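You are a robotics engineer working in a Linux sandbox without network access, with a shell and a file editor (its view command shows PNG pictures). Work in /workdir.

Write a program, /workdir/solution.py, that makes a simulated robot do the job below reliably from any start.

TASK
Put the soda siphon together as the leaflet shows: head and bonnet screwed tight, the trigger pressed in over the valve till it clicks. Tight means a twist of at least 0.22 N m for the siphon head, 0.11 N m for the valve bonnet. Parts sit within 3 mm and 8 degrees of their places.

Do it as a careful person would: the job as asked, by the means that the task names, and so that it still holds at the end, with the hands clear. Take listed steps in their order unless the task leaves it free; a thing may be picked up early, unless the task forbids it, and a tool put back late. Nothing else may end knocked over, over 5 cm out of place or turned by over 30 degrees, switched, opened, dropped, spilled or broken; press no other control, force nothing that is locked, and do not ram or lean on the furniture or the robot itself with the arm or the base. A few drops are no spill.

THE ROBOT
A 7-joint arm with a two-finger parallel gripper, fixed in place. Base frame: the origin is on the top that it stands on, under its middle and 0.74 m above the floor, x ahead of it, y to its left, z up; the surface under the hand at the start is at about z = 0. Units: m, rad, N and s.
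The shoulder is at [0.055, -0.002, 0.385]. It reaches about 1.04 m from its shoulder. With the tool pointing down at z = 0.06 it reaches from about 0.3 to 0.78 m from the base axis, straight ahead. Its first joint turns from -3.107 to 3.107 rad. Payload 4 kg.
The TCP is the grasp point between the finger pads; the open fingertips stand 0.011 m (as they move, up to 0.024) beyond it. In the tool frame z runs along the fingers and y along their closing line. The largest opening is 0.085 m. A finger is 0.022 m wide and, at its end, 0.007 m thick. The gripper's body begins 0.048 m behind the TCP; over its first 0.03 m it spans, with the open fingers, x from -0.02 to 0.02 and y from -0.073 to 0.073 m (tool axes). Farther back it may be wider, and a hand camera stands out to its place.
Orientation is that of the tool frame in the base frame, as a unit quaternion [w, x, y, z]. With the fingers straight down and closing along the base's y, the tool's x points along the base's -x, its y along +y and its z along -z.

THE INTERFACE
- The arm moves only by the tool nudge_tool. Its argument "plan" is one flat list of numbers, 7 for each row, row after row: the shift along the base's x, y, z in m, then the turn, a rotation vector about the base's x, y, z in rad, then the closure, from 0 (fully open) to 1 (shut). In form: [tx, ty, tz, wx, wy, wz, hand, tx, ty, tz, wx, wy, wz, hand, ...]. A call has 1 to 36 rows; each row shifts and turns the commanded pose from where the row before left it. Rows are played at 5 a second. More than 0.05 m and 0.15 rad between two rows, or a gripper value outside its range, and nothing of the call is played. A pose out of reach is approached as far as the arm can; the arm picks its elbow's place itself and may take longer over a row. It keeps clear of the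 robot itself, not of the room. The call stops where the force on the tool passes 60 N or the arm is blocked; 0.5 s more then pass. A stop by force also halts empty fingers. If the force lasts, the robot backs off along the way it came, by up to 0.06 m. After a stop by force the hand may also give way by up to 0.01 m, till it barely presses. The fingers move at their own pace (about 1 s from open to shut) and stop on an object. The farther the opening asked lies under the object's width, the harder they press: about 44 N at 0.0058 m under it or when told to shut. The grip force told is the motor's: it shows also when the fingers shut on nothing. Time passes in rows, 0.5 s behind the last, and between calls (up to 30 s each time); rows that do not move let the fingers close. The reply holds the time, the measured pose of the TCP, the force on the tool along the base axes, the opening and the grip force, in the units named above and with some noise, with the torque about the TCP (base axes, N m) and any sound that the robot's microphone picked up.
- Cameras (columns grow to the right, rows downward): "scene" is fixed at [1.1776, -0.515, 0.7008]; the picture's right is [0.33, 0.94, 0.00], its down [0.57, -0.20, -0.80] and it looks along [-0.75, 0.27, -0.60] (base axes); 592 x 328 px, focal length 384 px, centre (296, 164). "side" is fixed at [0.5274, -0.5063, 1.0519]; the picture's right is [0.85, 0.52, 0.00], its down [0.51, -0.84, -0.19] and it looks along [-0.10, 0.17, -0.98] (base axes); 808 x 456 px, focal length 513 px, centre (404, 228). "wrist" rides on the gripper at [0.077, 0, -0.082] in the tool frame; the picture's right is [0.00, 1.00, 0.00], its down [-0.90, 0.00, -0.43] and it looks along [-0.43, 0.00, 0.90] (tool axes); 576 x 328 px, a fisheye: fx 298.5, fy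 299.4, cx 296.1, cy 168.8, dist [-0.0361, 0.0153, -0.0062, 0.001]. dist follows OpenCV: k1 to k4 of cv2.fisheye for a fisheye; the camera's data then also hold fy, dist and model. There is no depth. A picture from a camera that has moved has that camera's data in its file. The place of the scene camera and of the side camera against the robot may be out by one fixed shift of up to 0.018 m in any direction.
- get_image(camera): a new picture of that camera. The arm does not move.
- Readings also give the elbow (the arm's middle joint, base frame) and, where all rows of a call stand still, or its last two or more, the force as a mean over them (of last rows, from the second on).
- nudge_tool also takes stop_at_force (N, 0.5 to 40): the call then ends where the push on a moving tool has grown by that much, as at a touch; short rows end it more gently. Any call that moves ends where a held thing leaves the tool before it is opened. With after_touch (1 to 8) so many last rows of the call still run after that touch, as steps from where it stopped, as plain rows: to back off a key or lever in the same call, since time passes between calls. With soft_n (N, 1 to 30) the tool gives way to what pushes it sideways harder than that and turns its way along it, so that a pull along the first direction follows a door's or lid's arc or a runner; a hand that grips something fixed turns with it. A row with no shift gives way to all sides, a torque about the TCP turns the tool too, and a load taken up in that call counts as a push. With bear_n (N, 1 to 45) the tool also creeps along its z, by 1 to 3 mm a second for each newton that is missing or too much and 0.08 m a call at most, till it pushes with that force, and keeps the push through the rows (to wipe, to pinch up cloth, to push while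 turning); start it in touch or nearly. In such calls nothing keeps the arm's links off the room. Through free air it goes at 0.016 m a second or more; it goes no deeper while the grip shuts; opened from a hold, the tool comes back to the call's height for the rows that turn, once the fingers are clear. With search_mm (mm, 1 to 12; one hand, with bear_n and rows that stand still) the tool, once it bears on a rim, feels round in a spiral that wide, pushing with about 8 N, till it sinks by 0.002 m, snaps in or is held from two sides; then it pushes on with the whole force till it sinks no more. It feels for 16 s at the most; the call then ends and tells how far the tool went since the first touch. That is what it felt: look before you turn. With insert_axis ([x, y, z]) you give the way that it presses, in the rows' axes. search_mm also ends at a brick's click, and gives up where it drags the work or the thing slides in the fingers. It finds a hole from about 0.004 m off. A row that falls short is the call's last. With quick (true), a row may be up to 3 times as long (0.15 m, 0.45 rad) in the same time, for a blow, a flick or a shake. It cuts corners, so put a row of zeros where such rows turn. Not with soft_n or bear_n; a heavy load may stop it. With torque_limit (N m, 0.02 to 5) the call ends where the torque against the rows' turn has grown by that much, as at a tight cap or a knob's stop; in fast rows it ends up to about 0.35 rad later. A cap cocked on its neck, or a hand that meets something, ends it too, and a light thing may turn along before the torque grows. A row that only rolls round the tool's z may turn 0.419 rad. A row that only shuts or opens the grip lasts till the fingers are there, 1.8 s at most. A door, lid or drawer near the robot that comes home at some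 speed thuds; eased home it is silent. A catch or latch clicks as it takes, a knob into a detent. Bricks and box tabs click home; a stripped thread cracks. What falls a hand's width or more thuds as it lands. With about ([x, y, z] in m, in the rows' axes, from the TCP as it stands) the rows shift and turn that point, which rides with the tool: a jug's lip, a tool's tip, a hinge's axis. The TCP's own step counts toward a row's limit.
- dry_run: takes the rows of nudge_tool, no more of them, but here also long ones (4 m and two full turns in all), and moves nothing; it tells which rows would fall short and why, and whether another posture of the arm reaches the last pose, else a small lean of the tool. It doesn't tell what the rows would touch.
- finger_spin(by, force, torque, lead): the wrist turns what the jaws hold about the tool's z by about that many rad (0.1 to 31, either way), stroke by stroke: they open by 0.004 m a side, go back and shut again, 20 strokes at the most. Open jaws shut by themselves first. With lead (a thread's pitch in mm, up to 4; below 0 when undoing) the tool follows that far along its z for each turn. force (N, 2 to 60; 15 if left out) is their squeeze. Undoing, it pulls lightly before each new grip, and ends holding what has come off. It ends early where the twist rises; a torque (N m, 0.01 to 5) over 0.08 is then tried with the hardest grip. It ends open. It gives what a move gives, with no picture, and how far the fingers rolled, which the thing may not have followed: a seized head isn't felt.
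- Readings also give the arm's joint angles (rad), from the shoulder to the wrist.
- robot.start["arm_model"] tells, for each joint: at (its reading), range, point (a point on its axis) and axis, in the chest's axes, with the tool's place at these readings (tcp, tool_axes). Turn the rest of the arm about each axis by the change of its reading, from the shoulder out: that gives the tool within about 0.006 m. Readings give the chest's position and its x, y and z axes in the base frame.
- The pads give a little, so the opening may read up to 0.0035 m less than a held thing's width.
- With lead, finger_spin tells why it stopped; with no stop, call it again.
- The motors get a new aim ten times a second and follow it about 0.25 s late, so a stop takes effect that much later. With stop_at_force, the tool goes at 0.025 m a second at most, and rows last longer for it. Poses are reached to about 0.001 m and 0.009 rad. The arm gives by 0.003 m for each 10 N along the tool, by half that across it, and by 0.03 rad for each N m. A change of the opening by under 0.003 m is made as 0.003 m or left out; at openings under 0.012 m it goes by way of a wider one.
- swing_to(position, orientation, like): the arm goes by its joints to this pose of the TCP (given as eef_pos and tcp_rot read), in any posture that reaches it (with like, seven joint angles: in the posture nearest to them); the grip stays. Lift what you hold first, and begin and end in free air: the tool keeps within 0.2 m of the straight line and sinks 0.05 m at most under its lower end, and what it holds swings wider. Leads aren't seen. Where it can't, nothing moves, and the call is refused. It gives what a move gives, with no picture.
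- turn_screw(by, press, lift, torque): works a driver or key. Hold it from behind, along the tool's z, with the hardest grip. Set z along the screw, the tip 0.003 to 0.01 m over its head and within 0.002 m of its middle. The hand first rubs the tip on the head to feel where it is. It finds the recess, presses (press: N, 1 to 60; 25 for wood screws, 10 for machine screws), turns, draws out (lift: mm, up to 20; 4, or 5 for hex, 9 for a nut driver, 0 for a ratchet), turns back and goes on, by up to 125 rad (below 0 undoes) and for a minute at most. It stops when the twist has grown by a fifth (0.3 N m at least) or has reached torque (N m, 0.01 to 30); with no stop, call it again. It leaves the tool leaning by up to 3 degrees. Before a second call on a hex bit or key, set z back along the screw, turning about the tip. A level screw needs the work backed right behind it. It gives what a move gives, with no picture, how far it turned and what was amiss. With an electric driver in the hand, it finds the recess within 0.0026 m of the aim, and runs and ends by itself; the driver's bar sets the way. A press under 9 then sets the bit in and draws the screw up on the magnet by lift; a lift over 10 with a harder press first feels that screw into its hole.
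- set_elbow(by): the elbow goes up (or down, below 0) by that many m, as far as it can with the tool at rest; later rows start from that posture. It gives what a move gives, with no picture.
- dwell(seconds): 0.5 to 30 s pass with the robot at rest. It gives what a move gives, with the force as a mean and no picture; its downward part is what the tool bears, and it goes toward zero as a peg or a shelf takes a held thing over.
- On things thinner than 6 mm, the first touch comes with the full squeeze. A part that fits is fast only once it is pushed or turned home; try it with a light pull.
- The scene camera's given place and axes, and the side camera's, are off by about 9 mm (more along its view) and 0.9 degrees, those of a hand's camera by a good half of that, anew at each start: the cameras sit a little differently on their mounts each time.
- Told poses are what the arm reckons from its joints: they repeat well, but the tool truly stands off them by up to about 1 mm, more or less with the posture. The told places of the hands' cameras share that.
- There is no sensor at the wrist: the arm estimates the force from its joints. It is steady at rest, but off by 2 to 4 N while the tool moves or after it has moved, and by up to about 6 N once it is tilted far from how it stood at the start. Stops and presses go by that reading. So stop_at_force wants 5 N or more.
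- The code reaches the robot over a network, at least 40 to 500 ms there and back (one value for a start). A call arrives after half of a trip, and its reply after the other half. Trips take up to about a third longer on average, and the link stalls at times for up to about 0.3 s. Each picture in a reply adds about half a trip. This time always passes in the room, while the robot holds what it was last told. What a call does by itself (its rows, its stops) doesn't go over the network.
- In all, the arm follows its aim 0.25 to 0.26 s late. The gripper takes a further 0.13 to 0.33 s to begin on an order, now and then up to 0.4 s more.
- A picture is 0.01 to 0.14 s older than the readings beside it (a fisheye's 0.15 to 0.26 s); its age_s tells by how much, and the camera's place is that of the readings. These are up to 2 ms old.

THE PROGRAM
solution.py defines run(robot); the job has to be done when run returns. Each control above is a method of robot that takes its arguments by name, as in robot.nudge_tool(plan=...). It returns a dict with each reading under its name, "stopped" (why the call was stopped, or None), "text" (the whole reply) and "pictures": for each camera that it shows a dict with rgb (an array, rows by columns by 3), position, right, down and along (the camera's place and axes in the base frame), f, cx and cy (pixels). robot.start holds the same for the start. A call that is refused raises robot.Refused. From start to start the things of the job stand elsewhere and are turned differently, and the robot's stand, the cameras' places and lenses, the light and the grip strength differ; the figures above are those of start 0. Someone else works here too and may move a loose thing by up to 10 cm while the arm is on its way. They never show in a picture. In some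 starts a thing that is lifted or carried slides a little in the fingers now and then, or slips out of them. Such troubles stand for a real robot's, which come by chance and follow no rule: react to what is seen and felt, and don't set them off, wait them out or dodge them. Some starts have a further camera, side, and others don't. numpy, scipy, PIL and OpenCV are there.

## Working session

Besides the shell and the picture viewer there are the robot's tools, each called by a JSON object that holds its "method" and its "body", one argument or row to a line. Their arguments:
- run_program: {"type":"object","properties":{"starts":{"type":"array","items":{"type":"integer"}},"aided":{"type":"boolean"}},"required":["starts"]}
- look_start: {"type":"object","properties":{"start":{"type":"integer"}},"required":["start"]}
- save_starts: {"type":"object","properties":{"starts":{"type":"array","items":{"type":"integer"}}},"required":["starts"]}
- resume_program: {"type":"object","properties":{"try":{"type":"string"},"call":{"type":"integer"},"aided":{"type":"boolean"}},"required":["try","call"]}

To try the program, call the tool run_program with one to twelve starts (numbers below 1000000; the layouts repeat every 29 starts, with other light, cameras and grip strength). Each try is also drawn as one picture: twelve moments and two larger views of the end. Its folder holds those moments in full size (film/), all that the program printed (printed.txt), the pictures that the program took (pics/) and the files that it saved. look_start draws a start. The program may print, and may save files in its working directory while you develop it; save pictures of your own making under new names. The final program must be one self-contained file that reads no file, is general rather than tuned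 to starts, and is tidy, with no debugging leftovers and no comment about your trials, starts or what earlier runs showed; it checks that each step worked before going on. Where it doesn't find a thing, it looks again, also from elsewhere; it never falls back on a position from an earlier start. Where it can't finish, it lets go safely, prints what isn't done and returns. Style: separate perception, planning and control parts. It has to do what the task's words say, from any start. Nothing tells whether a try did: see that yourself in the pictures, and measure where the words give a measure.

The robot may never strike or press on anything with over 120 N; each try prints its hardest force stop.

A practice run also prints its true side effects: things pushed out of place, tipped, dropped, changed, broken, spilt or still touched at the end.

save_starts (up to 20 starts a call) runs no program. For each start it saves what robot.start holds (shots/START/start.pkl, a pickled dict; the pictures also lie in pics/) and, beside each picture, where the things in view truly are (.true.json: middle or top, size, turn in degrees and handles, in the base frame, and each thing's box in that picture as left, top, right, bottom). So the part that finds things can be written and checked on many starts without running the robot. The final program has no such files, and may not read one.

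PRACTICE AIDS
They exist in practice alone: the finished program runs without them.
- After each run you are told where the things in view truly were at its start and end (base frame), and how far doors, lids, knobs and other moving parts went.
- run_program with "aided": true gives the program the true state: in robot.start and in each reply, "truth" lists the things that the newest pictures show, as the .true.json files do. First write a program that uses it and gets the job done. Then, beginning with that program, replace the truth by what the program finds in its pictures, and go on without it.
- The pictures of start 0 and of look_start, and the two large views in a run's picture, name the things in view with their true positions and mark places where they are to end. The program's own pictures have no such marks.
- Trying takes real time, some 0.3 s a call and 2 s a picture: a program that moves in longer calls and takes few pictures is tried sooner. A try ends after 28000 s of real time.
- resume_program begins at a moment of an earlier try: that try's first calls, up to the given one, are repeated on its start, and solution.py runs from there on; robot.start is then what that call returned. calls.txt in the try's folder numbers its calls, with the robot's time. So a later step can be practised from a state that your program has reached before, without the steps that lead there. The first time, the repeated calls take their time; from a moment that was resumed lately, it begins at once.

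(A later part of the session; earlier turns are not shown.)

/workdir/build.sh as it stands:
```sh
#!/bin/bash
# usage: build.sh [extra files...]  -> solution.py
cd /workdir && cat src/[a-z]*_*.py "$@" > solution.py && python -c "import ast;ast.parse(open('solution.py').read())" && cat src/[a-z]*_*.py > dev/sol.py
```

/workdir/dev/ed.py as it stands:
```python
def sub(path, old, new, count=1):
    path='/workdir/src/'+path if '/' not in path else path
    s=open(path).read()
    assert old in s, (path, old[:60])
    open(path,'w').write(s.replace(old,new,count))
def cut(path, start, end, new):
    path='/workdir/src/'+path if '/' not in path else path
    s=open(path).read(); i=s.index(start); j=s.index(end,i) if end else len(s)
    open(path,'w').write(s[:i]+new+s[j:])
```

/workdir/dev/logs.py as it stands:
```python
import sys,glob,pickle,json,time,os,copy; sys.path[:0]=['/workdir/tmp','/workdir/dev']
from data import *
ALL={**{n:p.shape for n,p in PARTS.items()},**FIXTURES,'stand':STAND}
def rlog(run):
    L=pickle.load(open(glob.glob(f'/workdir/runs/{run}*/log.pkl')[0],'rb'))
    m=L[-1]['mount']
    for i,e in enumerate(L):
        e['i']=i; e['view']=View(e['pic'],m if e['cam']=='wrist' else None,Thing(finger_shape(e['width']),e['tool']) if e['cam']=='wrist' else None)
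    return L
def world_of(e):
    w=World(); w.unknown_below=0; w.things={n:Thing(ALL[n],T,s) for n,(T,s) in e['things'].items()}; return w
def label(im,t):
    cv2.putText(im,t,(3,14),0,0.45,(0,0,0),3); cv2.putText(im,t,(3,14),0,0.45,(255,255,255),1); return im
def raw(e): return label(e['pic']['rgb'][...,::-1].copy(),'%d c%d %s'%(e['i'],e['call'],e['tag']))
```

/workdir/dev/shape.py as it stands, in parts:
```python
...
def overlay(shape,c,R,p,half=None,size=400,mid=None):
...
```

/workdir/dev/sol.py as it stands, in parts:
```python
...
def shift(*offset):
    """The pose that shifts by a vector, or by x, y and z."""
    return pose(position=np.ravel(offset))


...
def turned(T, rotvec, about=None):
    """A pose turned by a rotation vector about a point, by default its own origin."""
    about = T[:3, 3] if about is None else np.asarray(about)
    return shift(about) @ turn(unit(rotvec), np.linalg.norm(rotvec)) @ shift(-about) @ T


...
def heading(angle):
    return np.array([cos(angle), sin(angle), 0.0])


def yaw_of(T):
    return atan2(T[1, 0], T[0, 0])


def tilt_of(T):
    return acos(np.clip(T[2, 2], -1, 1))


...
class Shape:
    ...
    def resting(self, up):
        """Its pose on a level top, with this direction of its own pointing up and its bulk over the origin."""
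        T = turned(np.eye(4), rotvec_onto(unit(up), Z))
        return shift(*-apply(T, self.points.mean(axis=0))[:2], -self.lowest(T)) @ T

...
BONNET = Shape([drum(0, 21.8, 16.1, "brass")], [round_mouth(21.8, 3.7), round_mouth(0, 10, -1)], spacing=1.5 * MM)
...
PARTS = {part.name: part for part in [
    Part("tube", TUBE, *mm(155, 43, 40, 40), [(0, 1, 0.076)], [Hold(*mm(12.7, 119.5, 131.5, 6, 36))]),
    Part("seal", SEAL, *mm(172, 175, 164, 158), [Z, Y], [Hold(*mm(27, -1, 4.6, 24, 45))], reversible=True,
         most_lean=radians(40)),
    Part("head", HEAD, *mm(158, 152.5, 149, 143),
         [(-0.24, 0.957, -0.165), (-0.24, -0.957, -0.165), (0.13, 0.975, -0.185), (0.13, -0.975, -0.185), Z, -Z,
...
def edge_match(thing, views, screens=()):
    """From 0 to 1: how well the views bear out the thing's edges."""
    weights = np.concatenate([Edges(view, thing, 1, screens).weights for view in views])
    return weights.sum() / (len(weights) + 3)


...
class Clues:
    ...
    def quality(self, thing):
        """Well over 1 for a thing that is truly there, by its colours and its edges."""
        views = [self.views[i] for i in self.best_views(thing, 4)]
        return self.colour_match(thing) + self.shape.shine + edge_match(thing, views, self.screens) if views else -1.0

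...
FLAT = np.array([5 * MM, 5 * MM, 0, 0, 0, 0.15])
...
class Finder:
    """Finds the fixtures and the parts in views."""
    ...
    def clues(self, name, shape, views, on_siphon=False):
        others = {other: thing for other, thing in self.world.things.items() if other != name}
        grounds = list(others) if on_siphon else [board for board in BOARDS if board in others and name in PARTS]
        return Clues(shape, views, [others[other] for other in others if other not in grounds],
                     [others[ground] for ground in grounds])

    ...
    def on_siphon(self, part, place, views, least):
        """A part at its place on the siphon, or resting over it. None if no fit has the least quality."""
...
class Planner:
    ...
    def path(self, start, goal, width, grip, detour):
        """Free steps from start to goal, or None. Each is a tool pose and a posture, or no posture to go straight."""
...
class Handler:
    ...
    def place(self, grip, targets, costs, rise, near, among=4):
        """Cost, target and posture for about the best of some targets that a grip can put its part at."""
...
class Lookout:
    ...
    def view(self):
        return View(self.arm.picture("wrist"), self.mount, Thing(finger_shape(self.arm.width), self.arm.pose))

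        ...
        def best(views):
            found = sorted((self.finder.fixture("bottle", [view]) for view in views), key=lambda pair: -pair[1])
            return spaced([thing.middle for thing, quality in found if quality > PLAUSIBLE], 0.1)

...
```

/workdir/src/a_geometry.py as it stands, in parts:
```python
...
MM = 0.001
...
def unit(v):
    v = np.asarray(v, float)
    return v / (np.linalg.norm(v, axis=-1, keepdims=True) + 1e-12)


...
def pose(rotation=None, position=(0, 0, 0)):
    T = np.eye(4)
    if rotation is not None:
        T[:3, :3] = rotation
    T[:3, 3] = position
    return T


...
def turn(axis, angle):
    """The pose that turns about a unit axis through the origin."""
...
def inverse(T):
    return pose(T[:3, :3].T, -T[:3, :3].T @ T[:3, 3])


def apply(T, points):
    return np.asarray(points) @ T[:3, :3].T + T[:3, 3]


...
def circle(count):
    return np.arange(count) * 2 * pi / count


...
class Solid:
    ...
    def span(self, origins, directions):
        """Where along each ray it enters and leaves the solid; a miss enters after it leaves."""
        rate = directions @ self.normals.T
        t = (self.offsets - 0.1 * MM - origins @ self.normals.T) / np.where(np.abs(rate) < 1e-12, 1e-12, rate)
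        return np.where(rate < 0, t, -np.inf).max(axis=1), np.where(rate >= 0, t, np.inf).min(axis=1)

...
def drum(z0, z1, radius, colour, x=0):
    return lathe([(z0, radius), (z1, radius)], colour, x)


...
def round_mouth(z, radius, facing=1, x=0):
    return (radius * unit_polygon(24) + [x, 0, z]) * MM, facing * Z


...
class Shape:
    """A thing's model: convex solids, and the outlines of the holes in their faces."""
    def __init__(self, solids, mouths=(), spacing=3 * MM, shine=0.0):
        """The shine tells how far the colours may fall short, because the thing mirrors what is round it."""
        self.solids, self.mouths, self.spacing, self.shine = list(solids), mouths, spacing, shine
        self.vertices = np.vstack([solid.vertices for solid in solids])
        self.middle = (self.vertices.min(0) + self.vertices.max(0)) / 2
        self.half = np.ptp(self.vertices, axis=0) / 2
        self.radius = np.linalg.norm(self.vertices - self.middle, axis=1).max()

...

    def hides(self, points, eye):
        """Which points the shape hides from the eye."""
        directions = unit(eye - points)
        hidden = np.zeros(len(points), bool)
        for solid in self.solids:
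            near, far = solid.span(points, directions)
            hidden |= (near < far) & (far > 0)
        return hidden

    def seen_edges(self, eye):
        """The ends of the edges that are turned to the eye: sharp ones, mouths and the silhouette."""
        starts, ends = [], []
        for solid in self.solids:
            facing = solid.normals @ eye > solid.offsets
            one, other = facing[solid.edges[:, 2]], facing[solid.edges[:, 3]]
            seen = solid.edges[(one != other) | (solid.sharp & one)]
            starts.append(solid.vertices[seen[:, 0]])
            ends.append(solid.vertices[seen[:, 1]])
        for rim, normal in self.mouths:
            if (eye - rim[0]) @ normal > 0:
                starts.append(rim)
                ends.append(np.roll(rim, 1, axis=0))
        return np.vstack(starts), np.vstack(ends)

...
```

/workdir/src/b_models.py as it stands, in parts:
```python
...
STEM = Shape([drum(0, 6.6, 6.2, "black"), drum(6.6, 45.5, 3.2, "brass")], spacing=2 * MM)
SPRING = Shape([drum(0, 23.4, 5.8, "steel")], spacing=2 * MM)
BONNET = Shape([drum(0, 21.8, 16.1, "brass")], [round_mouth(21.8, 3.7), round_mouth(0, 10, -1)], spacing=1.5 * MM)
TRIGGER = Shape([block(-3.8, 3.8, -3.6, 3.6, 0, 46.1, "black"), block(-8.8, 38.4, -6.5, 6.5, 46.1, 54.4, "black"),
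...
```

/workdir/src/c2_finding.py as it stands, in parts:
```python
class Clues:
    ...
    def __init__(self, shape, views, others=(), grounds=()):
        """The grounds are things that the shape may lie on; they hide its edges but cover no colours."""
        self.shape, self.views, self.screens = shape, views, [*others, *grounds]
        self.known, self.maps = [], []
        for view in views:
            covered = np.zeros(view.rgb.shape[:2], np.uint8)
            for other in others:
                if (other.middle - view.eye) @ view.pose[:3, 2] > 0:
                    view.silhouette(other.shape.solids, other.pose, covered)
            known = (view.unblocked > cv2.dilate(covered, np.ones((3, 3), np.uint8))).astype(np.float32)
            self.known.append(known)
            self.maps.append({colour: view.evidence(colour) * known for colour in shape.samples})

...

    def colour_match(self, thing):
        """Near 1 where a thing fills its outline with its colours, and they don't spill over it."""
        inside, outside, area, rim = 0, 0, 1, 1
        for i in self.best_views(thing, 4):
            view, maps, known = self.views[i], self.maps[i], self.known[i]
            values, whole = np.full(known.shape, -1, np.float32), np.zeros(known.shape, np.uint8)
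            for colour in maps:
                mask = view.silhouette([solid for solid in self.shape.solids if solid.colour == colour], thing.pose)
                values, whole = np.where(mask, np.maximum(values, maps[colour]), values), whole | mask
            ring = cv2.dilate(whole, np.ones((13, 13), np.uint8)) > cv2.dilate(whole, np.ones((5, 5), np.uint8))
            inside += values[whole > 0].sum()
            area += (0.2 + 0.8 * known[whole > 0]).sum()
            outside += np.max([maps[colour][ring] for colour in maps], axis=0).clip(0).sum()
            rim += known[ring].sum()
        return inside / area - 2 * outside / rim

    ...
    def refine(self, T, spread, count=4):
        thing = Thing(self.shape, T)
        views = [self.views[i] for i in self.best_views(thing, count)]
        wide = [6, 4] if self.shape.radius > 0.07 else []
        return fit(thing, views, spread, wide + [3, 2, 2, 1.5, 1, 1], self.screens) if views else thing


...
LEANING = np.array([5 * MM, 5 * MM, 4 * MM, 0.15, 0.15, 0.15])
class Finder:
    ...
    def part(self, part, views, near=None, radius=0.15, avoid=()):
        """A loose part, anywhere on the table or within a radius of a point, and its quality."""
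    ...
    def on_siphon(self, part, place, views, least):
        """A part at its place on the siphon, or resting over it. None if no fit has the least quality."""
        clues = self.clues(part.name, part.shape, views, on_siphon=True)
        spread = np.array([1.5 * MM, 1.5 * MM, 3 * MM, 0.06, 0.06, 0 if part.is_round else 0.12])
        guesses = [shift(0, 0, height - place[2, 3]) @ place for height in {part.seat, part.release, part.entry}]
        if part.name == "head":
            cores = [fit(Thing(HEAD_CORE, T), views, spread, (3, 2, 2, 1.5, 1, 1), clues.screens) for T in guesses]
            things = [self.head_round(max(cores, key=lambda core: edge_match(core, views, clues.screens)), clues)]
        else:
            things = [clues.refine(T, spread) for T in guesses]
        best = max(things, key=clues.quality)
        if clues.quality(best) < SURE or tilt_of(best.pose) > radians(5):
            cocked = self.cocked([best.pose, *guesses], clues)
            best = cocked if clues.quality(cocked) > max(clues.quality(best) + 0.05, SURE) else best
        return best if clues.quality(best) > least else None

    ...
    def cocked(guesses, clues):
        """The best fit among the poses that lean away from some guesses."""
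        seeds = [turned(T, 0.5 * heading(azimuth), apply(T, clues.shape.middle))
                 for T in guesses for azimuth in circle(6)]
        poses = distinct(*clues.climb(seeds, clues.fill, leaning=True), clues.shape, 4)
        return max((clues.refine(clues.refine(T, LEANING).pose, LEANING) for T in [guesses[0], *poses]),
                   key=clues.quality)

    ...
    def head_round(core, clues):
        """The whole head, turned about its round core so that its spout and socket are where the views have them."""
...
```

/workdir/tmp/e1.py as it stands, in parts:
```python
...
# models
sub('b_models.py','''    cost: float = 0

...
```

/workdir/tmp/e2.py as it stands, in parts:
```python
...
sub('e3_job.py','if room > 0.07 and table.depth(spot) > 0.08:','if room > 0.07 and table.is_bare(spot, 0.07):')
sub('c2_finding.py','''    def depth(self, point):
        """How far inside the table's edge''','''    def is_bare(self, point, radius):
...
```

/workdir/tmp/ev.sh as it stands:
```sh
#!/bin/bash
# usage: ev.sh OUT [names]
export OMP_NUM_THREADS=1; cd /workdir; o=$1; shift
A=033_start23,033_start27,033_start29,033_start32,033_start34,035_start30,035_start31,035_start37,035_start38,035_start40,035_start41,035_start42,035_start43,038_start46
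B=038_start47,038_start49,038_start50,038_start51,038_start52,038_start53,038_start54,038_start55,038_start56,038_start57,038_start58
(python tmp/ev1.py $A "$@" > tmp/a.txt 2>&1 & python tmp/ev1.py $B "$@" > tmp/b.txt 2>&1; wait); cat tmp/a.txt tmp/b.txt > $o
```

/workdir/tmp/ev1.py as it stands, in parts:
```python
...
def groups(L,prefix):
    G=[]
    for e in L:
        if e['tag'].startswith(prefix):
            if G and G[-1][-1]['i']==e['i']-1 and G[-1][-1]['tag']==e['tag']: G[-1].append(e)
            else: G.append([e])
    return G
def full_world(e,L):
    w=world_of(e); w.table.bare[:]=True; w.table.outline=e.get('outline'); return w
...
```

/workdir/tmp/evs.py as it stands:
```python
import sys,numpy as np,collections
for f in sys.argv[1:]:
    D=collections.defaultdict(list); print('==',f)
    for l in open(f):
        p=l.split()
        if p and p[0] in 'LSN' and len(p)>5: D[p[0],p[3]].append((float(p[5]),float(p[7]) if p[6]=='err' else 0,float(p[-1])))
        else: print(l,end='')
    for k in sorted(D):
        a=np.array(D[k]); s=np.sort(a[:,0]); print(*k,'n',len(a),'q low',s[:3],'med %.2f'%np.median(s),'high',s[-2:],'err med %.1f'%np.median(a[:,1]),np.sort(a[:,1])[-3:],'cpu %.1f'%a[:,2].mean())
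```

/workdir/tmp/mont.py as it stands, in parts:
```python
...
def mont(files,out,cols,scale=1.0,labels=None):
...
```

```bash
cd /workdir && grep -H "note .* n3" runs/0[23]*/trace.txt | cut -c6-150 | head -60
```

```text
028_start2/trace.txt:[109 279s] note tube q1.04 n3 err[-1.4  0.4 -0.3] tilt 0/0
029_start1/trace.txt:[1182 3195s] note trigger q0.51 n3 -
029_start2/trace.txt:[33 96s] note tube q1.10 n3 err[-1.   0.1 -0.3] tilt 0/0
029_start2/trace.txt:[212 503s] note head q0.97 n3 err[-0.2  0.3  1.8] tilt 106/106 yaw 117/117
029_start2/trace.txt:[257 613s] note head q1.02 n3 err[-0.9  0.4  1.5] tilt 99/100 yaw 167/166
029_start2/trace.txt:[300 727s] note head q0.65 n3 err[0.1 0.  0. ] tilt 0/0 yaw 15/16
029_start2/trace.txt:[336 826s] note head q0.52 n3 -
029_start2/trace.txt:[431 1108s] note head q0.63 n3 err[-0.4  0.9  0. ] tilt 0/0 yaw 17/16
029_start2/trace.txt:[515 1342s] note head q0.68 n3 err[-0.8  1.1  0.4] tilt 4/0 yaw 18/16
029_start2/trace.txt:[603 1592s] note head q0.49 n3 -
029_start2/trace.txt:[716 1895s] note head q0.52 n3 -
029_start2/trace.txt:[827 2208s] note head q0.61 n3 err[-0.1 -0.3  0. ] tilt 0/0 yaw 14/16
029_start2/trace.txt:[927 2459s] note head q0.69 n3 err[ 0.2 -0.   1.7] tilt 1/0 yaw 15/16
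029_start5/trace.txt:[104 238s] note head q0.97 n3 err[ 0.4 -0.5  0.6] tilt 99/100 yaw -84/-84
029_start6/trace.txt:[35 105s] note tube q0.97 n3 err[ 0.4  0.3 -0.3] tilt 0/0
030_start12/trace.txt:[37 112s] note tube q1.00 n3 err[ 0.7  0.6 -0.3] tilt 0/0
030_start12/trace.txt:[126 308s] note head q1.03 n3 err[ 0.6 -0.1  0.6] tilt 99/100 yaw 45/45
030_start2/trace.txt:[103 220s] note head q1.09 n3 err[-0.   0.5  0.6] tilt 99/100 yaw -131/-132
030_start4/trace.txt:[97 238s] note head q0.91 n3 err[-0.1 -1.   0.6] tilt 99/100 yaw 66/65
030_start7/trace.txt:[96 240s] note head q1.04 n3 err[ 1.3 -0.   0.6] tilt 99/100 yaw 114/114
031_start13/trace.txt:[98 216s] note head q1.07 n3 err[-0.5  0.4  0.6] tilt 99/100 yaw -106/-106
031_start15/trace.txt:[98 231s] note head q0.99 n3 err[-0.7 -0.2  0.6] tilt 99/100 yaw 160/160
031_start16/trace.txt:[129 304s] note head q1.14 n3 err[-0.9  0.4  0.6] tilt 99/100 yaw -67/-67
031_start16/trace.txt:[297 659s] note spring q0.95 n3 err[-0.9  0.6 -0.2] tilt 90/90
031_start7/trace.txt:[103 253s] note head q1.03 n3 err[ 1.  -0.6  0.6] tilt 99/100 yaw 115/114
031_start7/trace.txt:[130 320s] note head q0.73 n3 err[ 0.6 -0.6  0.6] tilt 99/100 yaw 64/63
031_start7/trace.txt:[148 367s] note head q0.71 n3 err[-0.4 -0.5  0.6] tilt 99/100 yaw 65/63
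031_start7/trace.txt:[180 438s] note head q0.73 n3 err[-0.5 -0.   0.6] tilt 99/100 yaw 65/63
031_start7/trace.txt:[198 487s] note head q0.69 n3 err[ 0.1 -0.6  0.6] tilt 99/100 yaw 65/63
031_start7/trace.txt:[215 527s] note head q0.73 n3 err[ 0.8 -0.6  0.6] tilt 99/100 yaw 64/63
031_start7/trace.txt:[267 662s] note head q0.71 n3 err[ 0.4 -0.5  0.6] tilt 99/100 yaw 65/63
031_start7/trace.txt:[285 709s] note head q0.77 n3 err[ 1.1 -0.2  0.6] tilt 99/100 yaw 63/63
031_start7/trace.txt:[316 779s] note head q0.73 n3 err[ 0.2 -0.2  0.6] tilt 99/100 yaw 65/63
031_start7/trace.txt:[334 827s] note head q0.74 n3 err[ 0.7 -0.2  0.6] tilt 99/100 yaw 64/63
031_start7/trace.txt:[351 867s] note head q0.72 n3 err[ 0.1 -0.4  0.6] tilt 99/100 yaw 65/63
032_start25/trace.txt:[252 557s] note spring q1.04 n3 err[-0.3  0.4 -0.2] tilt 90/90
033_start31/trace.txt:[33 105s] note tube q1.15 n3 err[-0.4 -0.4 -0.3] tilt 0/0
033_start33/trace.txt:[253 642s] note bonnet q1.12 n3 err[ 0.2  0.2 -0.1] tilt 0/0
033_start35/trace.txt:[35 116s] note tube q0.99 n3 err[-0.8 -0.1 -0.3] tilt 0/0
033_start7/trace.txt:[37 123s] note tube q1.01 n3 err[-0.2 -0.5 -0.3] tilt 0/0
035_start41/trace.txt:[39 119s] note tube q0.89 n3 err[ 0.6  0.2 -0.3] tilt 0/0
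035_start43/trace.txt:[243 560s] note bonnet q1.14 n3 err[-0.2 -0.5 -0.1] tilt 0/0
035_start44/trace.txt:[240 549s] note spring q0.94 n3 err[-0.6  1.5 -0.2] tilt 90/90
035_start44/trace.txt:[253 576s] note spring q0.98 n3 err[-1.2  1.2 -0.2] tilt 90/90
035_start44/trace.txt:[265 599s] note spring q1.04 n3 err[-1.2  1.1 -0.2] tilt 90/90
037_start44/trace.txt:[46 636s] note spring q0.96 n3 err[-0.5  0.8 -0.2] tilt 90/90
037_start44/trace.txt:[75 697s] note spring q0.99 n3 err[-1.4  1.4 -0.2] tilt 90/90
037_start44/trace.txt:[102 747s] note spring q1.03 n3 err[-0.2  1.1 -0.2] tilt 90/90
037_start44/trace.txt:[135 808s] note spring q1.06 n3 err[-0.3  0.4 -0.2] tilt 90/90
038_start49/trace.txt:[260 599s] note spring q0.79 n3 err[ 0.4 -0.6 -1.5] tilt 100/90
038_start49/trace.txt:[272 618s] note spring q0.77 n3 err[ 0.5 -0.2 -0.2] tilt 90/90
038_start49/trace.txt:[284 642s] note spring q0.70 n3 err[ 0.5 -0.7 -0.2] tilt 90/90
038_start49/trace.txt:[297 675s] note spring q0.69 n3 err[ 0.6 -0.3 -0.8] tilt 87/90
038_start49/trace.txt:[404 924s] note spring q0.79 n3 err[ 0.2 -0.  -0.9] tilt 92/90
038_start49/trace.txt:[415 945s] note spring q0.77 n3 err[-0.5 -0.7 -0.2] tilt 90/90
038_start49/trace.txt:[427 967s] note spring q0.83 n3 err[-0.1 -0.1 -0.2] tilt 90/90
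038_start49/trace.txt:[496 1104s] note spring q0.72 n3 err[-0.1  0.6  1.4] tilt 78/90
038_start49/trace.txt:[507 1127s] note spring q0.77 n3 err[ 0.8  0.1 -1.8] tilt 92/90
038_start51/trace.txt:[283 660s] note bonnet q1.20 n3 err[ 0.6  1.5 -0.1] tilt 0/0
038_start52/trace.txt:[297 629s] note spring q1.01 n3 err[-0.1  0.9 -0.2] tilt 90/90
```

```bash
cd /workdir && cat > /tmp/e.py <<'EOF'
from ed import *
sub('a_geometry.py','''    def seen_edges(self, eye):''','''    def depths(self, eye, rays):
        """How far from the eye each ray meets the shape; infinitely far if it misses."""
        spans = [solid.span(eye, rays) for solid in self.solids]
        return np.min([np.where((near < far) & (near > 0), near, np.inf) for near, far in spans], axis=0)

    def seen_edges(self, eye):''')
cut('a_geometry.py','''    def hides(self, points, eye):
        """Which points the thing hides''',None,'''    def is_near(self, eye, rays):
        """Whether any of the rays may meet the thing."""
        return np.any(np.linalg.norm(np.cross(rays, self.middle - eye), axis=1) < self.shape.radius)

    def hides(self, points, eye):
        """Which points the thing hides from the eye."""
        if not self.is_near(eye, unit(points - eye)):
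            return np.zeros(len(points), bool)
        back = inverse(self.pose)
        return self.shape.hides(apply(back, points), apply(back, eye))

    def depths(self, eye, rays):
        return self.shape.depths(apply(inverse(self.pose), eye), rays @ self.pose[:3, :3])
''')
sub('c2_finding.py','''they hide its edges but cover no colours."""
        self.shape, self.views, self.screens = shape, views, [*others, *grounds]''','''they cover it only where they stand in front."""
        self.shape, self.views, self.grounds, self.screens = shape, views, grounds, [*others, *grounds]''')
sub('c2_finding.py','''    def colour_match(self, thing):''','''    def in_sight(self, thing, view, pixels):
        """For each pixel of a thing's outline, whether no ground stands in front of the thing there."""
        stride = 1 + len(pixels) // 500
        rays = view.rays(pixels[::stride])
        nearest = np.full(len(rays), np.inf)
        for ground in self.grounds:
            if ground.is_near(view.eye, rays):
                nearest = np.minimum(nearest, ground.depths(view.eye, rays))
        return np.repeat(thing.depths(view.eye, rays) <= nearest + 2 * MM, stride)[:len(pixels)]

    def colour_match(self, thing):''')
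sub('c2_finding.py','''            inside += values[whole > 0].sum()
            area += (0.2 + 0.8 * known[whole > 0]).sum()
''','''            seen = self.in_sight(thing, view, np.argwhere(whole)[:, ::-1])
            inside += values[whole > 0] @ seen
            area += (0.2 + 0.8 * known[whole > 0] * seen).sum()
''')
sub('c2_finding.py','''            cocked = self.cocked([best.pose, *guesses], clues)''','''            yaws = circle(1 if part.is_round else 8)
            cocked = self.cocked([T @ turn(Z, yaw) for T in (best.pose, *guesses) for yaw in yaws], clues)''')
sub('b_models.py','round_mouth(0, 10, -1)], spacing=1.5 * MM)','round_mouth(0, 12.4, -1)], spacing=1.5 * MM)')
sub('b_models.py','SPRING = Shape([drum(0, 23.4, 5.8, "steel")], spacing=2 * MM)','SPRING = Shape([drum(0, 23.4, 5.8, "steel")], spacing=2 * MM, shine=0.15)')
sub('a_geometry.py','because the thing mirrors what is round it."""','as the thing mirrors or shows what is round it."""')
EOF
PYTHONPATH=dev python /tmp/e.py && ./build.sh && time tmp/ev.sh tmp/ev_new.txt; python tmp/evs.py tmp/ev_new.txt
```

```text
== tmp/ev_new.txt
L bonnet n 25 q low [0.73 0.99 1.02] med 1.46 high [1.63 1.65] err med 0.6 [1.1 1.5 3.9] cpu 0.3
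L head n 29 q low [1.17 1.3  1.33] med 1.42 high [1.56 1.64] err med 1.0 [1.7 1.8 3.6] cpu 0.7
L seal n 24 q low [1.41 1.46 1.47] med 1.53 high [1.56 1.56] err med 0.9 [1.2 1.4 1.8] cpu 0.7
L spring n 24 q low [0.96 1.17 1.49] med 1.62 high [1.7  1.73] err med 0.6 [1.2 1.2 2. ] cpu 0.2
L stem n 27 q low [1.14 1.22 1.24] med 1.45 high [1.56 1.6 ] err med 0.7 [0.9 1.1 1.1] cpu 0.5
L trigger n 32 q low [1.18 1.26 1.28] med 1.44 high [1.57 1.6 ] err med 1.6 [2.2 2.3 2.4] cpu 0.5
L tube n 25 q low [1.01 1.19 1.32] med 1.48 high [1.55 1.56] err med 0.5 [1.1 1.4 1.8] cpu 0.8
N bonnet n 22 q low [-0.36 -0.33 -0.33] med -0.25 high [-0.17 -0.14] err med 0.0 [0. 0. 0.] cpu 0.8
N head n 50 q low [-0.46 -0.39 -0.39] med -0.26 high [-0.15 -0.15] err med 0.0 [0. 0. 0.] cpu 3.7
N seal n 25 q low [-0.69 -0.35 -0.29] med -0.21 high [-0.12 -0.11] err med 0.0 [0. 0. 0.] cpu 0.5
N trigger n 23 q low [-0.97 -0.81 -0.79] med -0.69 high [-0.45 -0.42] err med 0.0 [0. 0. 0.] cpu 1.2
N tube n 1 q low [0.28] med 0.28 high [0.28] err med 0.0 [0.] cpu 0.8
S bonnet n 20 q low [0.97 1.1  1.37] med 1.53 high [1.62 1.63] err med 0.6 [0.9 1.  1.6] cpu 0.3
S head n 24 q low [0.43 0.94 0.98] med 1.29 high [1.49 1.5 ] err med 1.1 [11.9 16.7 32.5] cpu 2.2
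S seal n 45 q low [1.17 1.21 1.24] med 1.45 high [1.57 1.57] err med 0.8 [1.4 1.5 1.5] cpu 0.2
S trigger n 20 q low [1.17 1.18 1.19] med 1.26 high [1.4  1.44] err med 1.4 [2.3 2.4 2.4] cpu 0.3
S tube n 24 q low [1.07 1.09 1.13] med 1.30 high [1.4  1.42] err med 0.8 [1.9 2.  2. ] cpu 0.2
real	3m54.442s
user	7m4.770s
sys	0m2.017s
```

```bash
cd /workdir && export OMP_NUM_THREADS=1; cat > tmp/ck.py <<'EOF'
import sys; sys.path[:0]=['dev','tmp']
from logs import *
from ev1 import groups, full_world
L=rlog('038_start46'); ims=[]; p=PARTS['head']
for G in groups(L,'inspect:head')[:3]:
    w=full_world(G[0],L); w.things.pop('head',None); T=w.things['bottle'].pose; place=shift(*T[:2,3],p.seat)
    for k in (2,4):
        V=[e['view'] for e in G[:k]]; F=Finder(w); t0=time.process_time(); th=F.on_siphon(p,place,V,-9); q=F.clues('head',p.shape,V,True).quality(th); t=G[1]['T']['head']
        print(G[0]['call'],k,'q %.2f'%q,(th.middle-t['centre'])*1e3,'tilt %.0f/%d yaw %.0f/%d'%(np.degrees(tilt_of(th.pose)),t['tilt'],np.degrees(yaw_of(th.pose)),t['yaw']),th.pose[:3,3]*1e3-place[:3,3]*1e3,'cpu %.1f'%(time.process_time()-t0))
    ims+=[overlay(v,[th],size=400) for v in V]
mont(ims,'tmp/m1.png',4)
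EOF
python tmp/ck.py
```

```text
118 2 q 0.43 [30.1   8.09 -9.31] tilt 0/44 yaw 10/123 [-0.14 -0.31 -1.24] cpu 3.4
118 4 q 1.07 [ 0.7   0.28 -0.98] tilt 38/44 yaw 122/123 [-2.97 -0.18  9.74] cpu 6.3
199 2 q 1.02 [-2.93 -9.54 -6.37] tilt 39/44 yaw -176/123 [-0.51 -1.53 13.53] cpu 3.6
199 4 q 1.47 [ 0.51 -0.93  0.73] tilt 43/44 yaw 121/123 [-0.61 -1.02 13.21] cpu 7.3
216 2 q 0.94 [ -2.76 -13.81  -9.82] tilt 43/43 yaw -156/123 [-1.39 -0.8  12.79] cpu 3.3
216 4 q 1.43 [-0.85 -1.59  0.53] tilt 43/43 yaw 124/123 [-0.99 -1.04 13.18] cpu 6.2
```

View /workdir/tmp/m1.png

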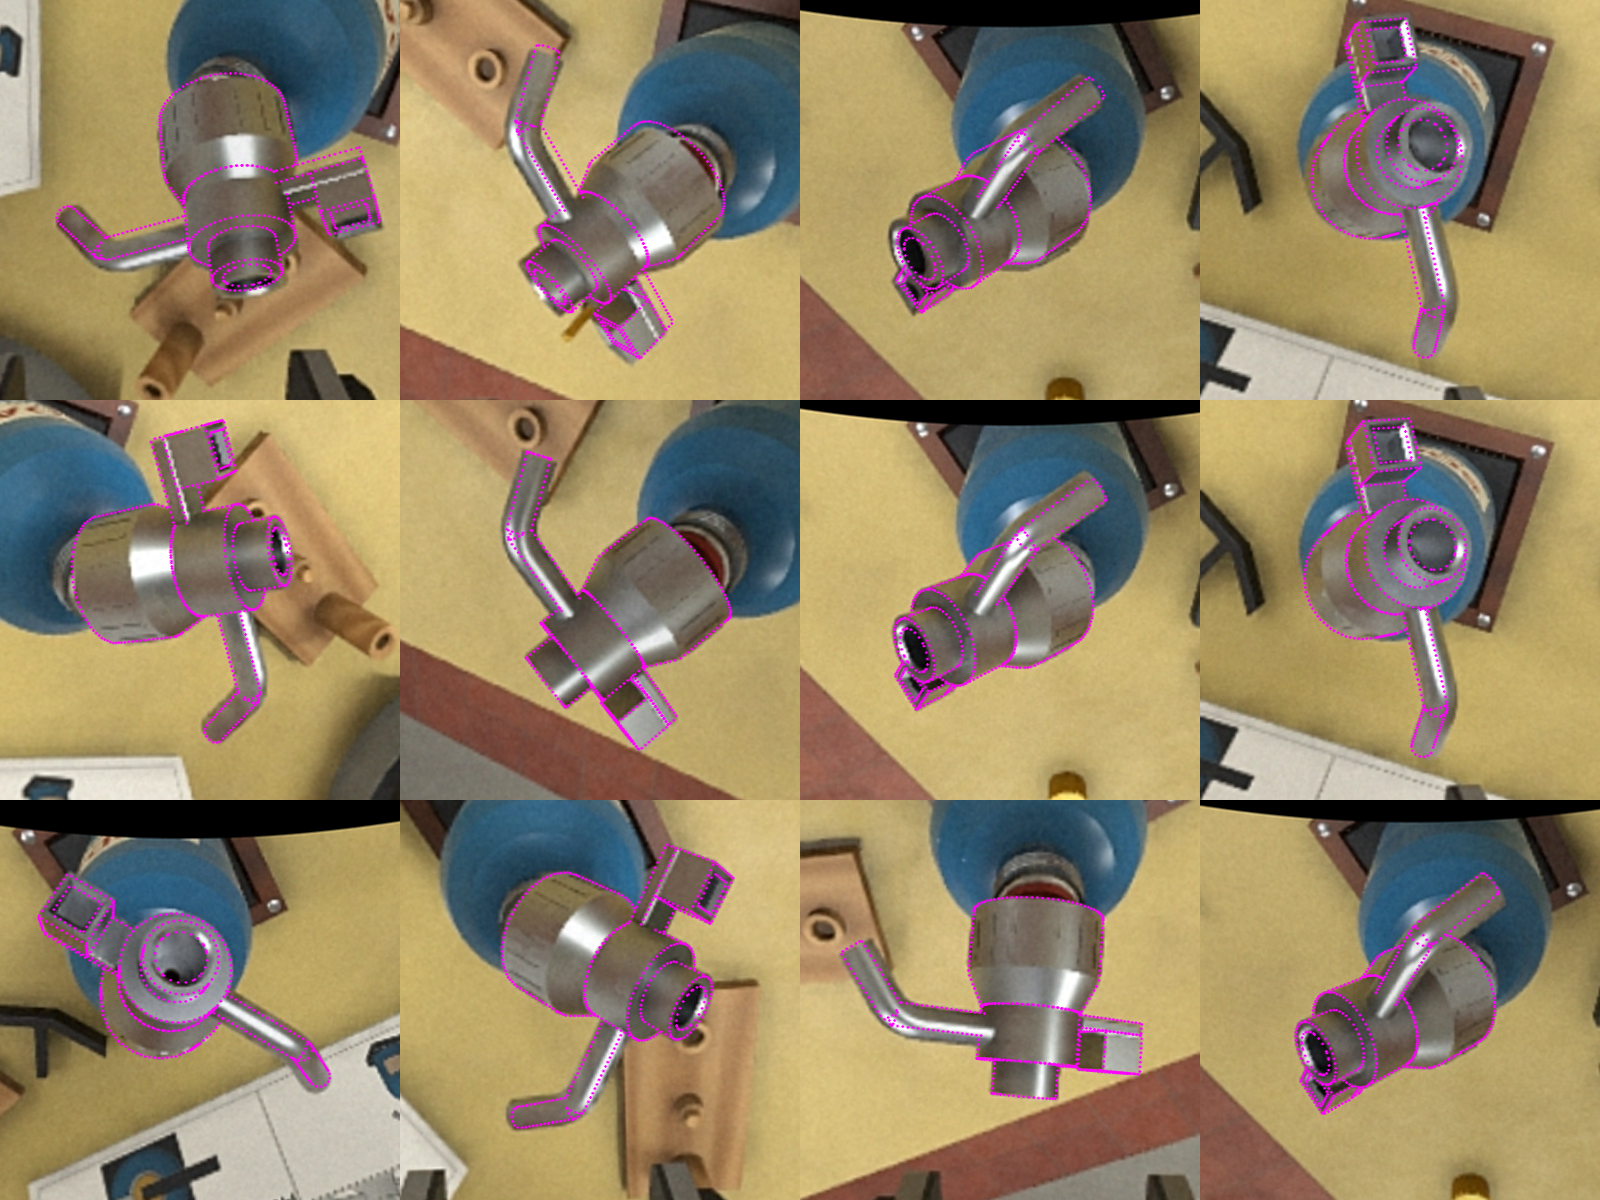

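```bash
cd /workdir && export OMP_NUM_THREADS=1; cat > /tmp/e.py <<'EOF'
from ed import *
sub('c2_finding.py','''        seeds = [turned(T, 0.5 * heading(azimuth), apply(T, clues.shape.middle))
                 for T in guesses for azimuth in circle(6)]
''','''        seeds = [turned(T, 0.55 * heading(azimuth)) for T in guesses for azimuth in circle(8)]
''')
sub('c2_finding.py','''for yaw in yaws], clues)
''','''for yaw in yaws], clues)
            if part.name == "head":
                cocked = clues.refine(self.head_round(cocked, clues).pose, LEANING)
''')
EOF
PYTHONPATH=dev python /tmp/e.py && ./build.sh && python tmp/ck.py; grep "bonnet" tmp/ev_new.txt | grep start57; grep -n "bonnet" runs/038_start57/trace.txt | grep -v "held\|drift" | cut -c1-150 | head -70
```

```text
118 2 q 0.95 [ 0.95 -0.22  0.83] tilt 30/44 yaw 131/123 [-3.27 -2.83 10.84] cpu 5.5
118 4 q 1.44 [ 0.43 -1.04  0.84] tilt 43/44 yaw 122/123 [-0.7  -1.22 13.3 ] cpu 10.4
199 2 q 1.54 [ 0.43 -0.75  0.77] tilt 44/44 yaw 122/123 [-0.4  -0.74 13.5 ] cpu 5.5
199 4 q 1.46 [ 0.51 -0.93  0.65] tilt 43/44 yaw 122/123 [-0.52 -1.04 13.2 ] cpu 10.6
216 2 q 1.34 [-0.06 -1.34  0.71] tilt 43/43 yaw 122/123 [-0.67 -0.98 12.96] cpu 5.6
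216 4 q 1.43 [-0.81 -1.59  0.6 ] tilt 43/43 yaw 124/123 [-0.96 -1.   13.25] cpu 10.8
L 038_start57 c396 bonnet q 1.58 err 0.6 tilt 0/0 cpu 0.3
L 038_start57 c468 bonnet q 1.36 err 0.7 tilt 180/180 cpu 0.3
L 038_start57 c998 bonnet q 0.73 err 3.9 tilt 0/180 cpu 0.2
N 038_start57 c384 bonnet q -0.24 cpu 0.8
118:[396 959s] note bonnet q1.58 n2 err[ 0.2 -0.5 -0.1] tilt 0/0
119:[396 959s] locate bonnet at [ 233.2 -611.5   10.9]
120:[396 959s] transfer bonnet a0 back0 up0 tilt0 g0.0 c0.4
123:[406 976s] INJECTED drop bonnet [ 232.6 -611.2  120.1]
126:[412 991s] note bonnet q1.20 n2 err[-58.4 -22.7  -0.1] tilt 0/0 (old)
127:[420 1010s] note bonnet q1.32 n2 err[-58.  -22.7  -0.1] tilt 0/0 (old)
128:[420 1010s] locate bonnet at [ 175.  -633.7   10.9]
129:[420 1010s] transfer bonnet a0 back0 up0 tilt0 g0.0 c0.4
149:[468 1144s] note bonnet q1.30 n2 err[-0.2  0.6 -0.1] tilt 0/180
150:[468 1144s] locate bonnet at [ 144.8 -519.4   10.9]
151:[468 1144s] transfer bonnet a0 back0 up0 tilt0 g0.0 c0.4
171:[516 1277s] note bonnet q1.39 n2 err[-0.3  0.2 -0.1] tilt 0/180
172:[516 1277s] locate bonnet at [ 144.7 -519.8   10.9]
173:[516 1277s] transfer bonnet a0 back0 up2 tilt0 g0.3 c0.6
195:[567 1413s] note bonnet q1.37 n2 err[-0.   0.2 -0.1] tilt 0/180
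196:[567 1413s] locate bonnet at [ 144.  -520.8   10.9]
197:[567 1413s] transfer bonnet a0 back0 up2 tilt0 g0.3 c0.7
219:[617 1540s] note bonnet q1.33 n2 err[ -0.2   0.2 -31.1] tilt 0/180 (old)
220:[617 1540s] locate bonnet at [ 144.8 -519.8   10.9]
221:[617 1540s] transfer bonnet a15 back0 up0 tilt15 g0.3 c1.0
243:[667 1673s] note bonnet q1.29 n2 err[  0.8  -1.2 -30.1] tilt 180/180 (old)
244:[667 1673s] locate bonnet at [ 144.8 -521.2   10.9]
245:[667 1673s] transfer bonnet NONE
246:[667 1673s] transfer bonnet a135 back0 up2 tilt45 g0.4 c7.1
251:[694 1731s] note bonnet q1.21 n2 err[  0.2   0.6 -30.1] tilt 180/180 (old)
252:[694 1731s] locate bonnet at [ 321.2 -270.4   10.9]
253:[694 1731s] transfer bonnet NONE
254:[694 1731s] transfer bonnet a135 back0 up2 tilt45 g0.4 c7.1
259:[721 1779s] note bonnet q0.79 n2 err[  2.4   2.3 -30.1] tilt 180/180 (old)
260:[727 1795s] note bonnet q1.23 n3 err[  0.4  -0.  -30.1] tilt 0/180 (old)
261:[727 1795s] locate bonnet at [ 321.4 -271.    10.9]
262:[727 1795s] transfer bonnet a15 back0 up0 tilt15 g0.3 c1.3
264:[742 1827s] note bonnet q1.30 n2 err[-11.4  -7.1  -0.1] tilt 180/180 (old)
265:[742 1827s] note bonnet q1.56 n1 err[-11.8  -7.6  -0.1] tilt 0/180 (old)
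266:[750 1840s] note bonnet q0.64 n2 err[-7.9 -7.9 -0.1] tilt 180/180 (old)
267:[754 1848s] note bonnet q1.20 n3 err[-11.9  -7.4  -0.1] tilt 180/180 (old)
268:[754 1848s] locate bonnet at [ 240.1 -319.4   10.9]
269:[754 1848s] transfer bonnet NONE
270:[754 1848s] transfer bonnet a135 back0 up2 tilt45 g0.4 c7.5
275:[779 1896s] note bonnet q1.17 n2 err[  0.5  -0.3 -30.1] tilt 0/180 (old)
276:[779 1896s] locate bonnet at [ 321.5 -270.3   10.9]
277:[779 1896s] transfer bonnet a0 back0 up0 tilt0 g0.0 c1.7
298:[829 2032s] note bonnet q1.34 n2 err[-0.  -0.1 -0.1] tilt 0/180
299:[829 2032s] locate bonnet at [ 145.  -520.1   10.9]
300:[829 2032s] transfer bonnet a0 back0 up0 tilt0 g0.0 c0.8
320:[877 2154s] note bonnet q1.34 n2 err[-0.1 -0.3 -0.1] tilt 180/180
321:[877 2154s] locate bonnet at [ 144.9 -520.3   10.9]
322:[877 2154s] transfer bonnet NONE
323:[877 2154s] transfer bonnet a135 back0 up2 tilt45 g0.4 c7.2
330:[909 2217s] note bonnet q0.91 n2 err[  0.7   0.9 -30.1] tilt 180/180 (old)
331:[915 2233s] note bonnet q0.92 n3 err[  1.1   0.3 -30.1] tilt 0/180 (old)
332:[915 2233s] locate bonnet at [ 322.1 -269.7   10.9]
333:[915 2233s] transfer bonnet a15 back0 up2 tilt15 g0.5 c1.6
357:[970 2384s] note bonnet q1.28 n2 err[  0.1   0.3 -31.1] tilt 180/179 (old)
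358:[970 2384s] locate bonnet at [ 144.1 -519.7   10.9]
359:[970 2384s] transfer bonnet NONE
360:[970 2384s] transfer bonnet a135 back0 up2 tilt45 g0.4 c7.1
365:[998 2436s] note bonnet q0.77 n2 err[ 1.5  2.7 -0.1] tilt 180/180
366:[1004 2453s] note bonnet q1.21 n3 err[ 0.2  0.1 -0.1] tilt 0/180
367:[1004 2453s] locate bonnet at [ 321.2 -270.9   10.9]
368:[1004 2453s] transfer bonnet a30 back0 up0 tilt30 g0.3 c1.8
393:[1059 2603s] note bonnet q1.36 n2 err[ -0.7  -0.1 -30.1] tilt 180/180 (old)
394:[1059 2603s] locate bonnet at [ 144.3 -520.1   10.9]
395:[1059 2603s] transfer bonnet NONE
396:[1059 2603s] transfer bonnet a135 back0 up2 tilt45 g0.4 c7.4
401:[1087 2665s] note bonnet q1.20 n2 err[-0.2  0.8 -0.1] tilt 180/180
402:[1087 2665s] locate bonnet at [ 321.8 -270.2   10.9]
403:[1087 2665s] transfer bonnet NONE
404:[1087 2665s] transfer bonnet a135 back0 up2 tilt45 g0.4 c7.0
409:[1114 2713s] note bonnet q0.76 n2 err[  3.4   2.8 -30.1] tilt 0/180 (old)
```

```bash
cd /workdir && export OMP_NUM_THREADS=1; cat > tmp/bn.py <<'EOF'
import sys; sys.path[:0]=['dev','tmp']
from logs import *
from ev1 import groups, full_world
L=rlog('038_start57'); ims=[]; p=PARTS['bonnet']
for c in (396,420,468,516,667,694,721,750,779,829,909,998,1087,1114):
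    i=[e['i'] for e in L if e['call']==c][0]; G=L[i-1:i+1]
    w=full_world(G[0],L); g=w.things.pop('bonnet').middle
    V=[e['view'] for e in G]; F=Finder(w); th,q=F.part(p,V,g); cl=F.clues('bonnet',p.shape,V)
    out=[]
    for up in (Z,-Z):
        t=cl.refine(shift(*g[:2],0)@BONNET.resting(up),FLAT); out.append('c%.2f e%.2f'%(cl.colour_match(t),edge_match(t,V,cl.screens)))
    print(c,'q %.2f'%q,(th.middle-g)*1e3,'tilt %.0f'%(np.degrees(tilt_of(th.pose))),out)
    ims+=[label(overlay(v,[th],size=260,half=.03,draw=k),str(c)) for k,v in enumerate(V)]
mont(ims,'tmp/m1.png',6)
EOF
python tmp/bn.py
```

```text
396 q 1.58 [-0.11 -0.05  0.  ] tilt 0 ['c0.82 e0.76', 'c0.82 e0.53']
420 q 1.32 [ 0.43 -0.03  0.  ] tilt 0 ['c0.64 e0.69', 'c0.64 e0.77']
468 q 1.36 [ 0.57  0.58 -0.22] tilt 180 ['c0.70 e0.61', 'c0.70 e0.67']
516 q 1.42 [ 0.37  0.06 -0.22] tilt 180 ['c0.73 e0.65', 'c0.73 e0.70']
667 q 1.37 [ 0.56 -0.51  0.12] tilt 180 ['c0.64 e0.68', 'c0.64 e0.74']
694 q 1.13 [ 0.51 -0.19 -0.26] tilt 180 ['c0.56 e0.69', 'c0.56 e0.73']
721 q 0.75 [ 3.45  2.53 -0.04] tilt 180 ['c0.58 e0.73', 'c0.57 e0.78']
750 q 0.64 [ 4.07 -0.38  0.  ] tilt 180 ['c0.59 e0.62', 'c0.59 e0.65']
779 q 1.17 [0.31 0.43 0.28] tilt 0 ['c0.58 e0.65', 'c0.58 e0.69']
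829 q 1.38 [0.4  0.17 0.11] tilt 180 ['c0.69 e0.63', 'c0.69 e0.71']
909 q 0.72 [ 2.13  2.84 -0.17] tilt 180 ['c0.57 e0.71', 'c0.57 e0.77']
998 q 0.73 [ 2.93  2.1  -1.04] tilt 0 ['c0.58 e0.71', 'c0.58 e0.76']
1087 q 0.81 [ 2.36  1.25 -0.34] tilt 0 ['c0.58 e0.72', 'c0.58 e0.78']
1114 q 0.76 [ 2.88  2.31 -0.36] tilt 0 ['c0.59 e0.71', 'c0.59 e0.76']
```

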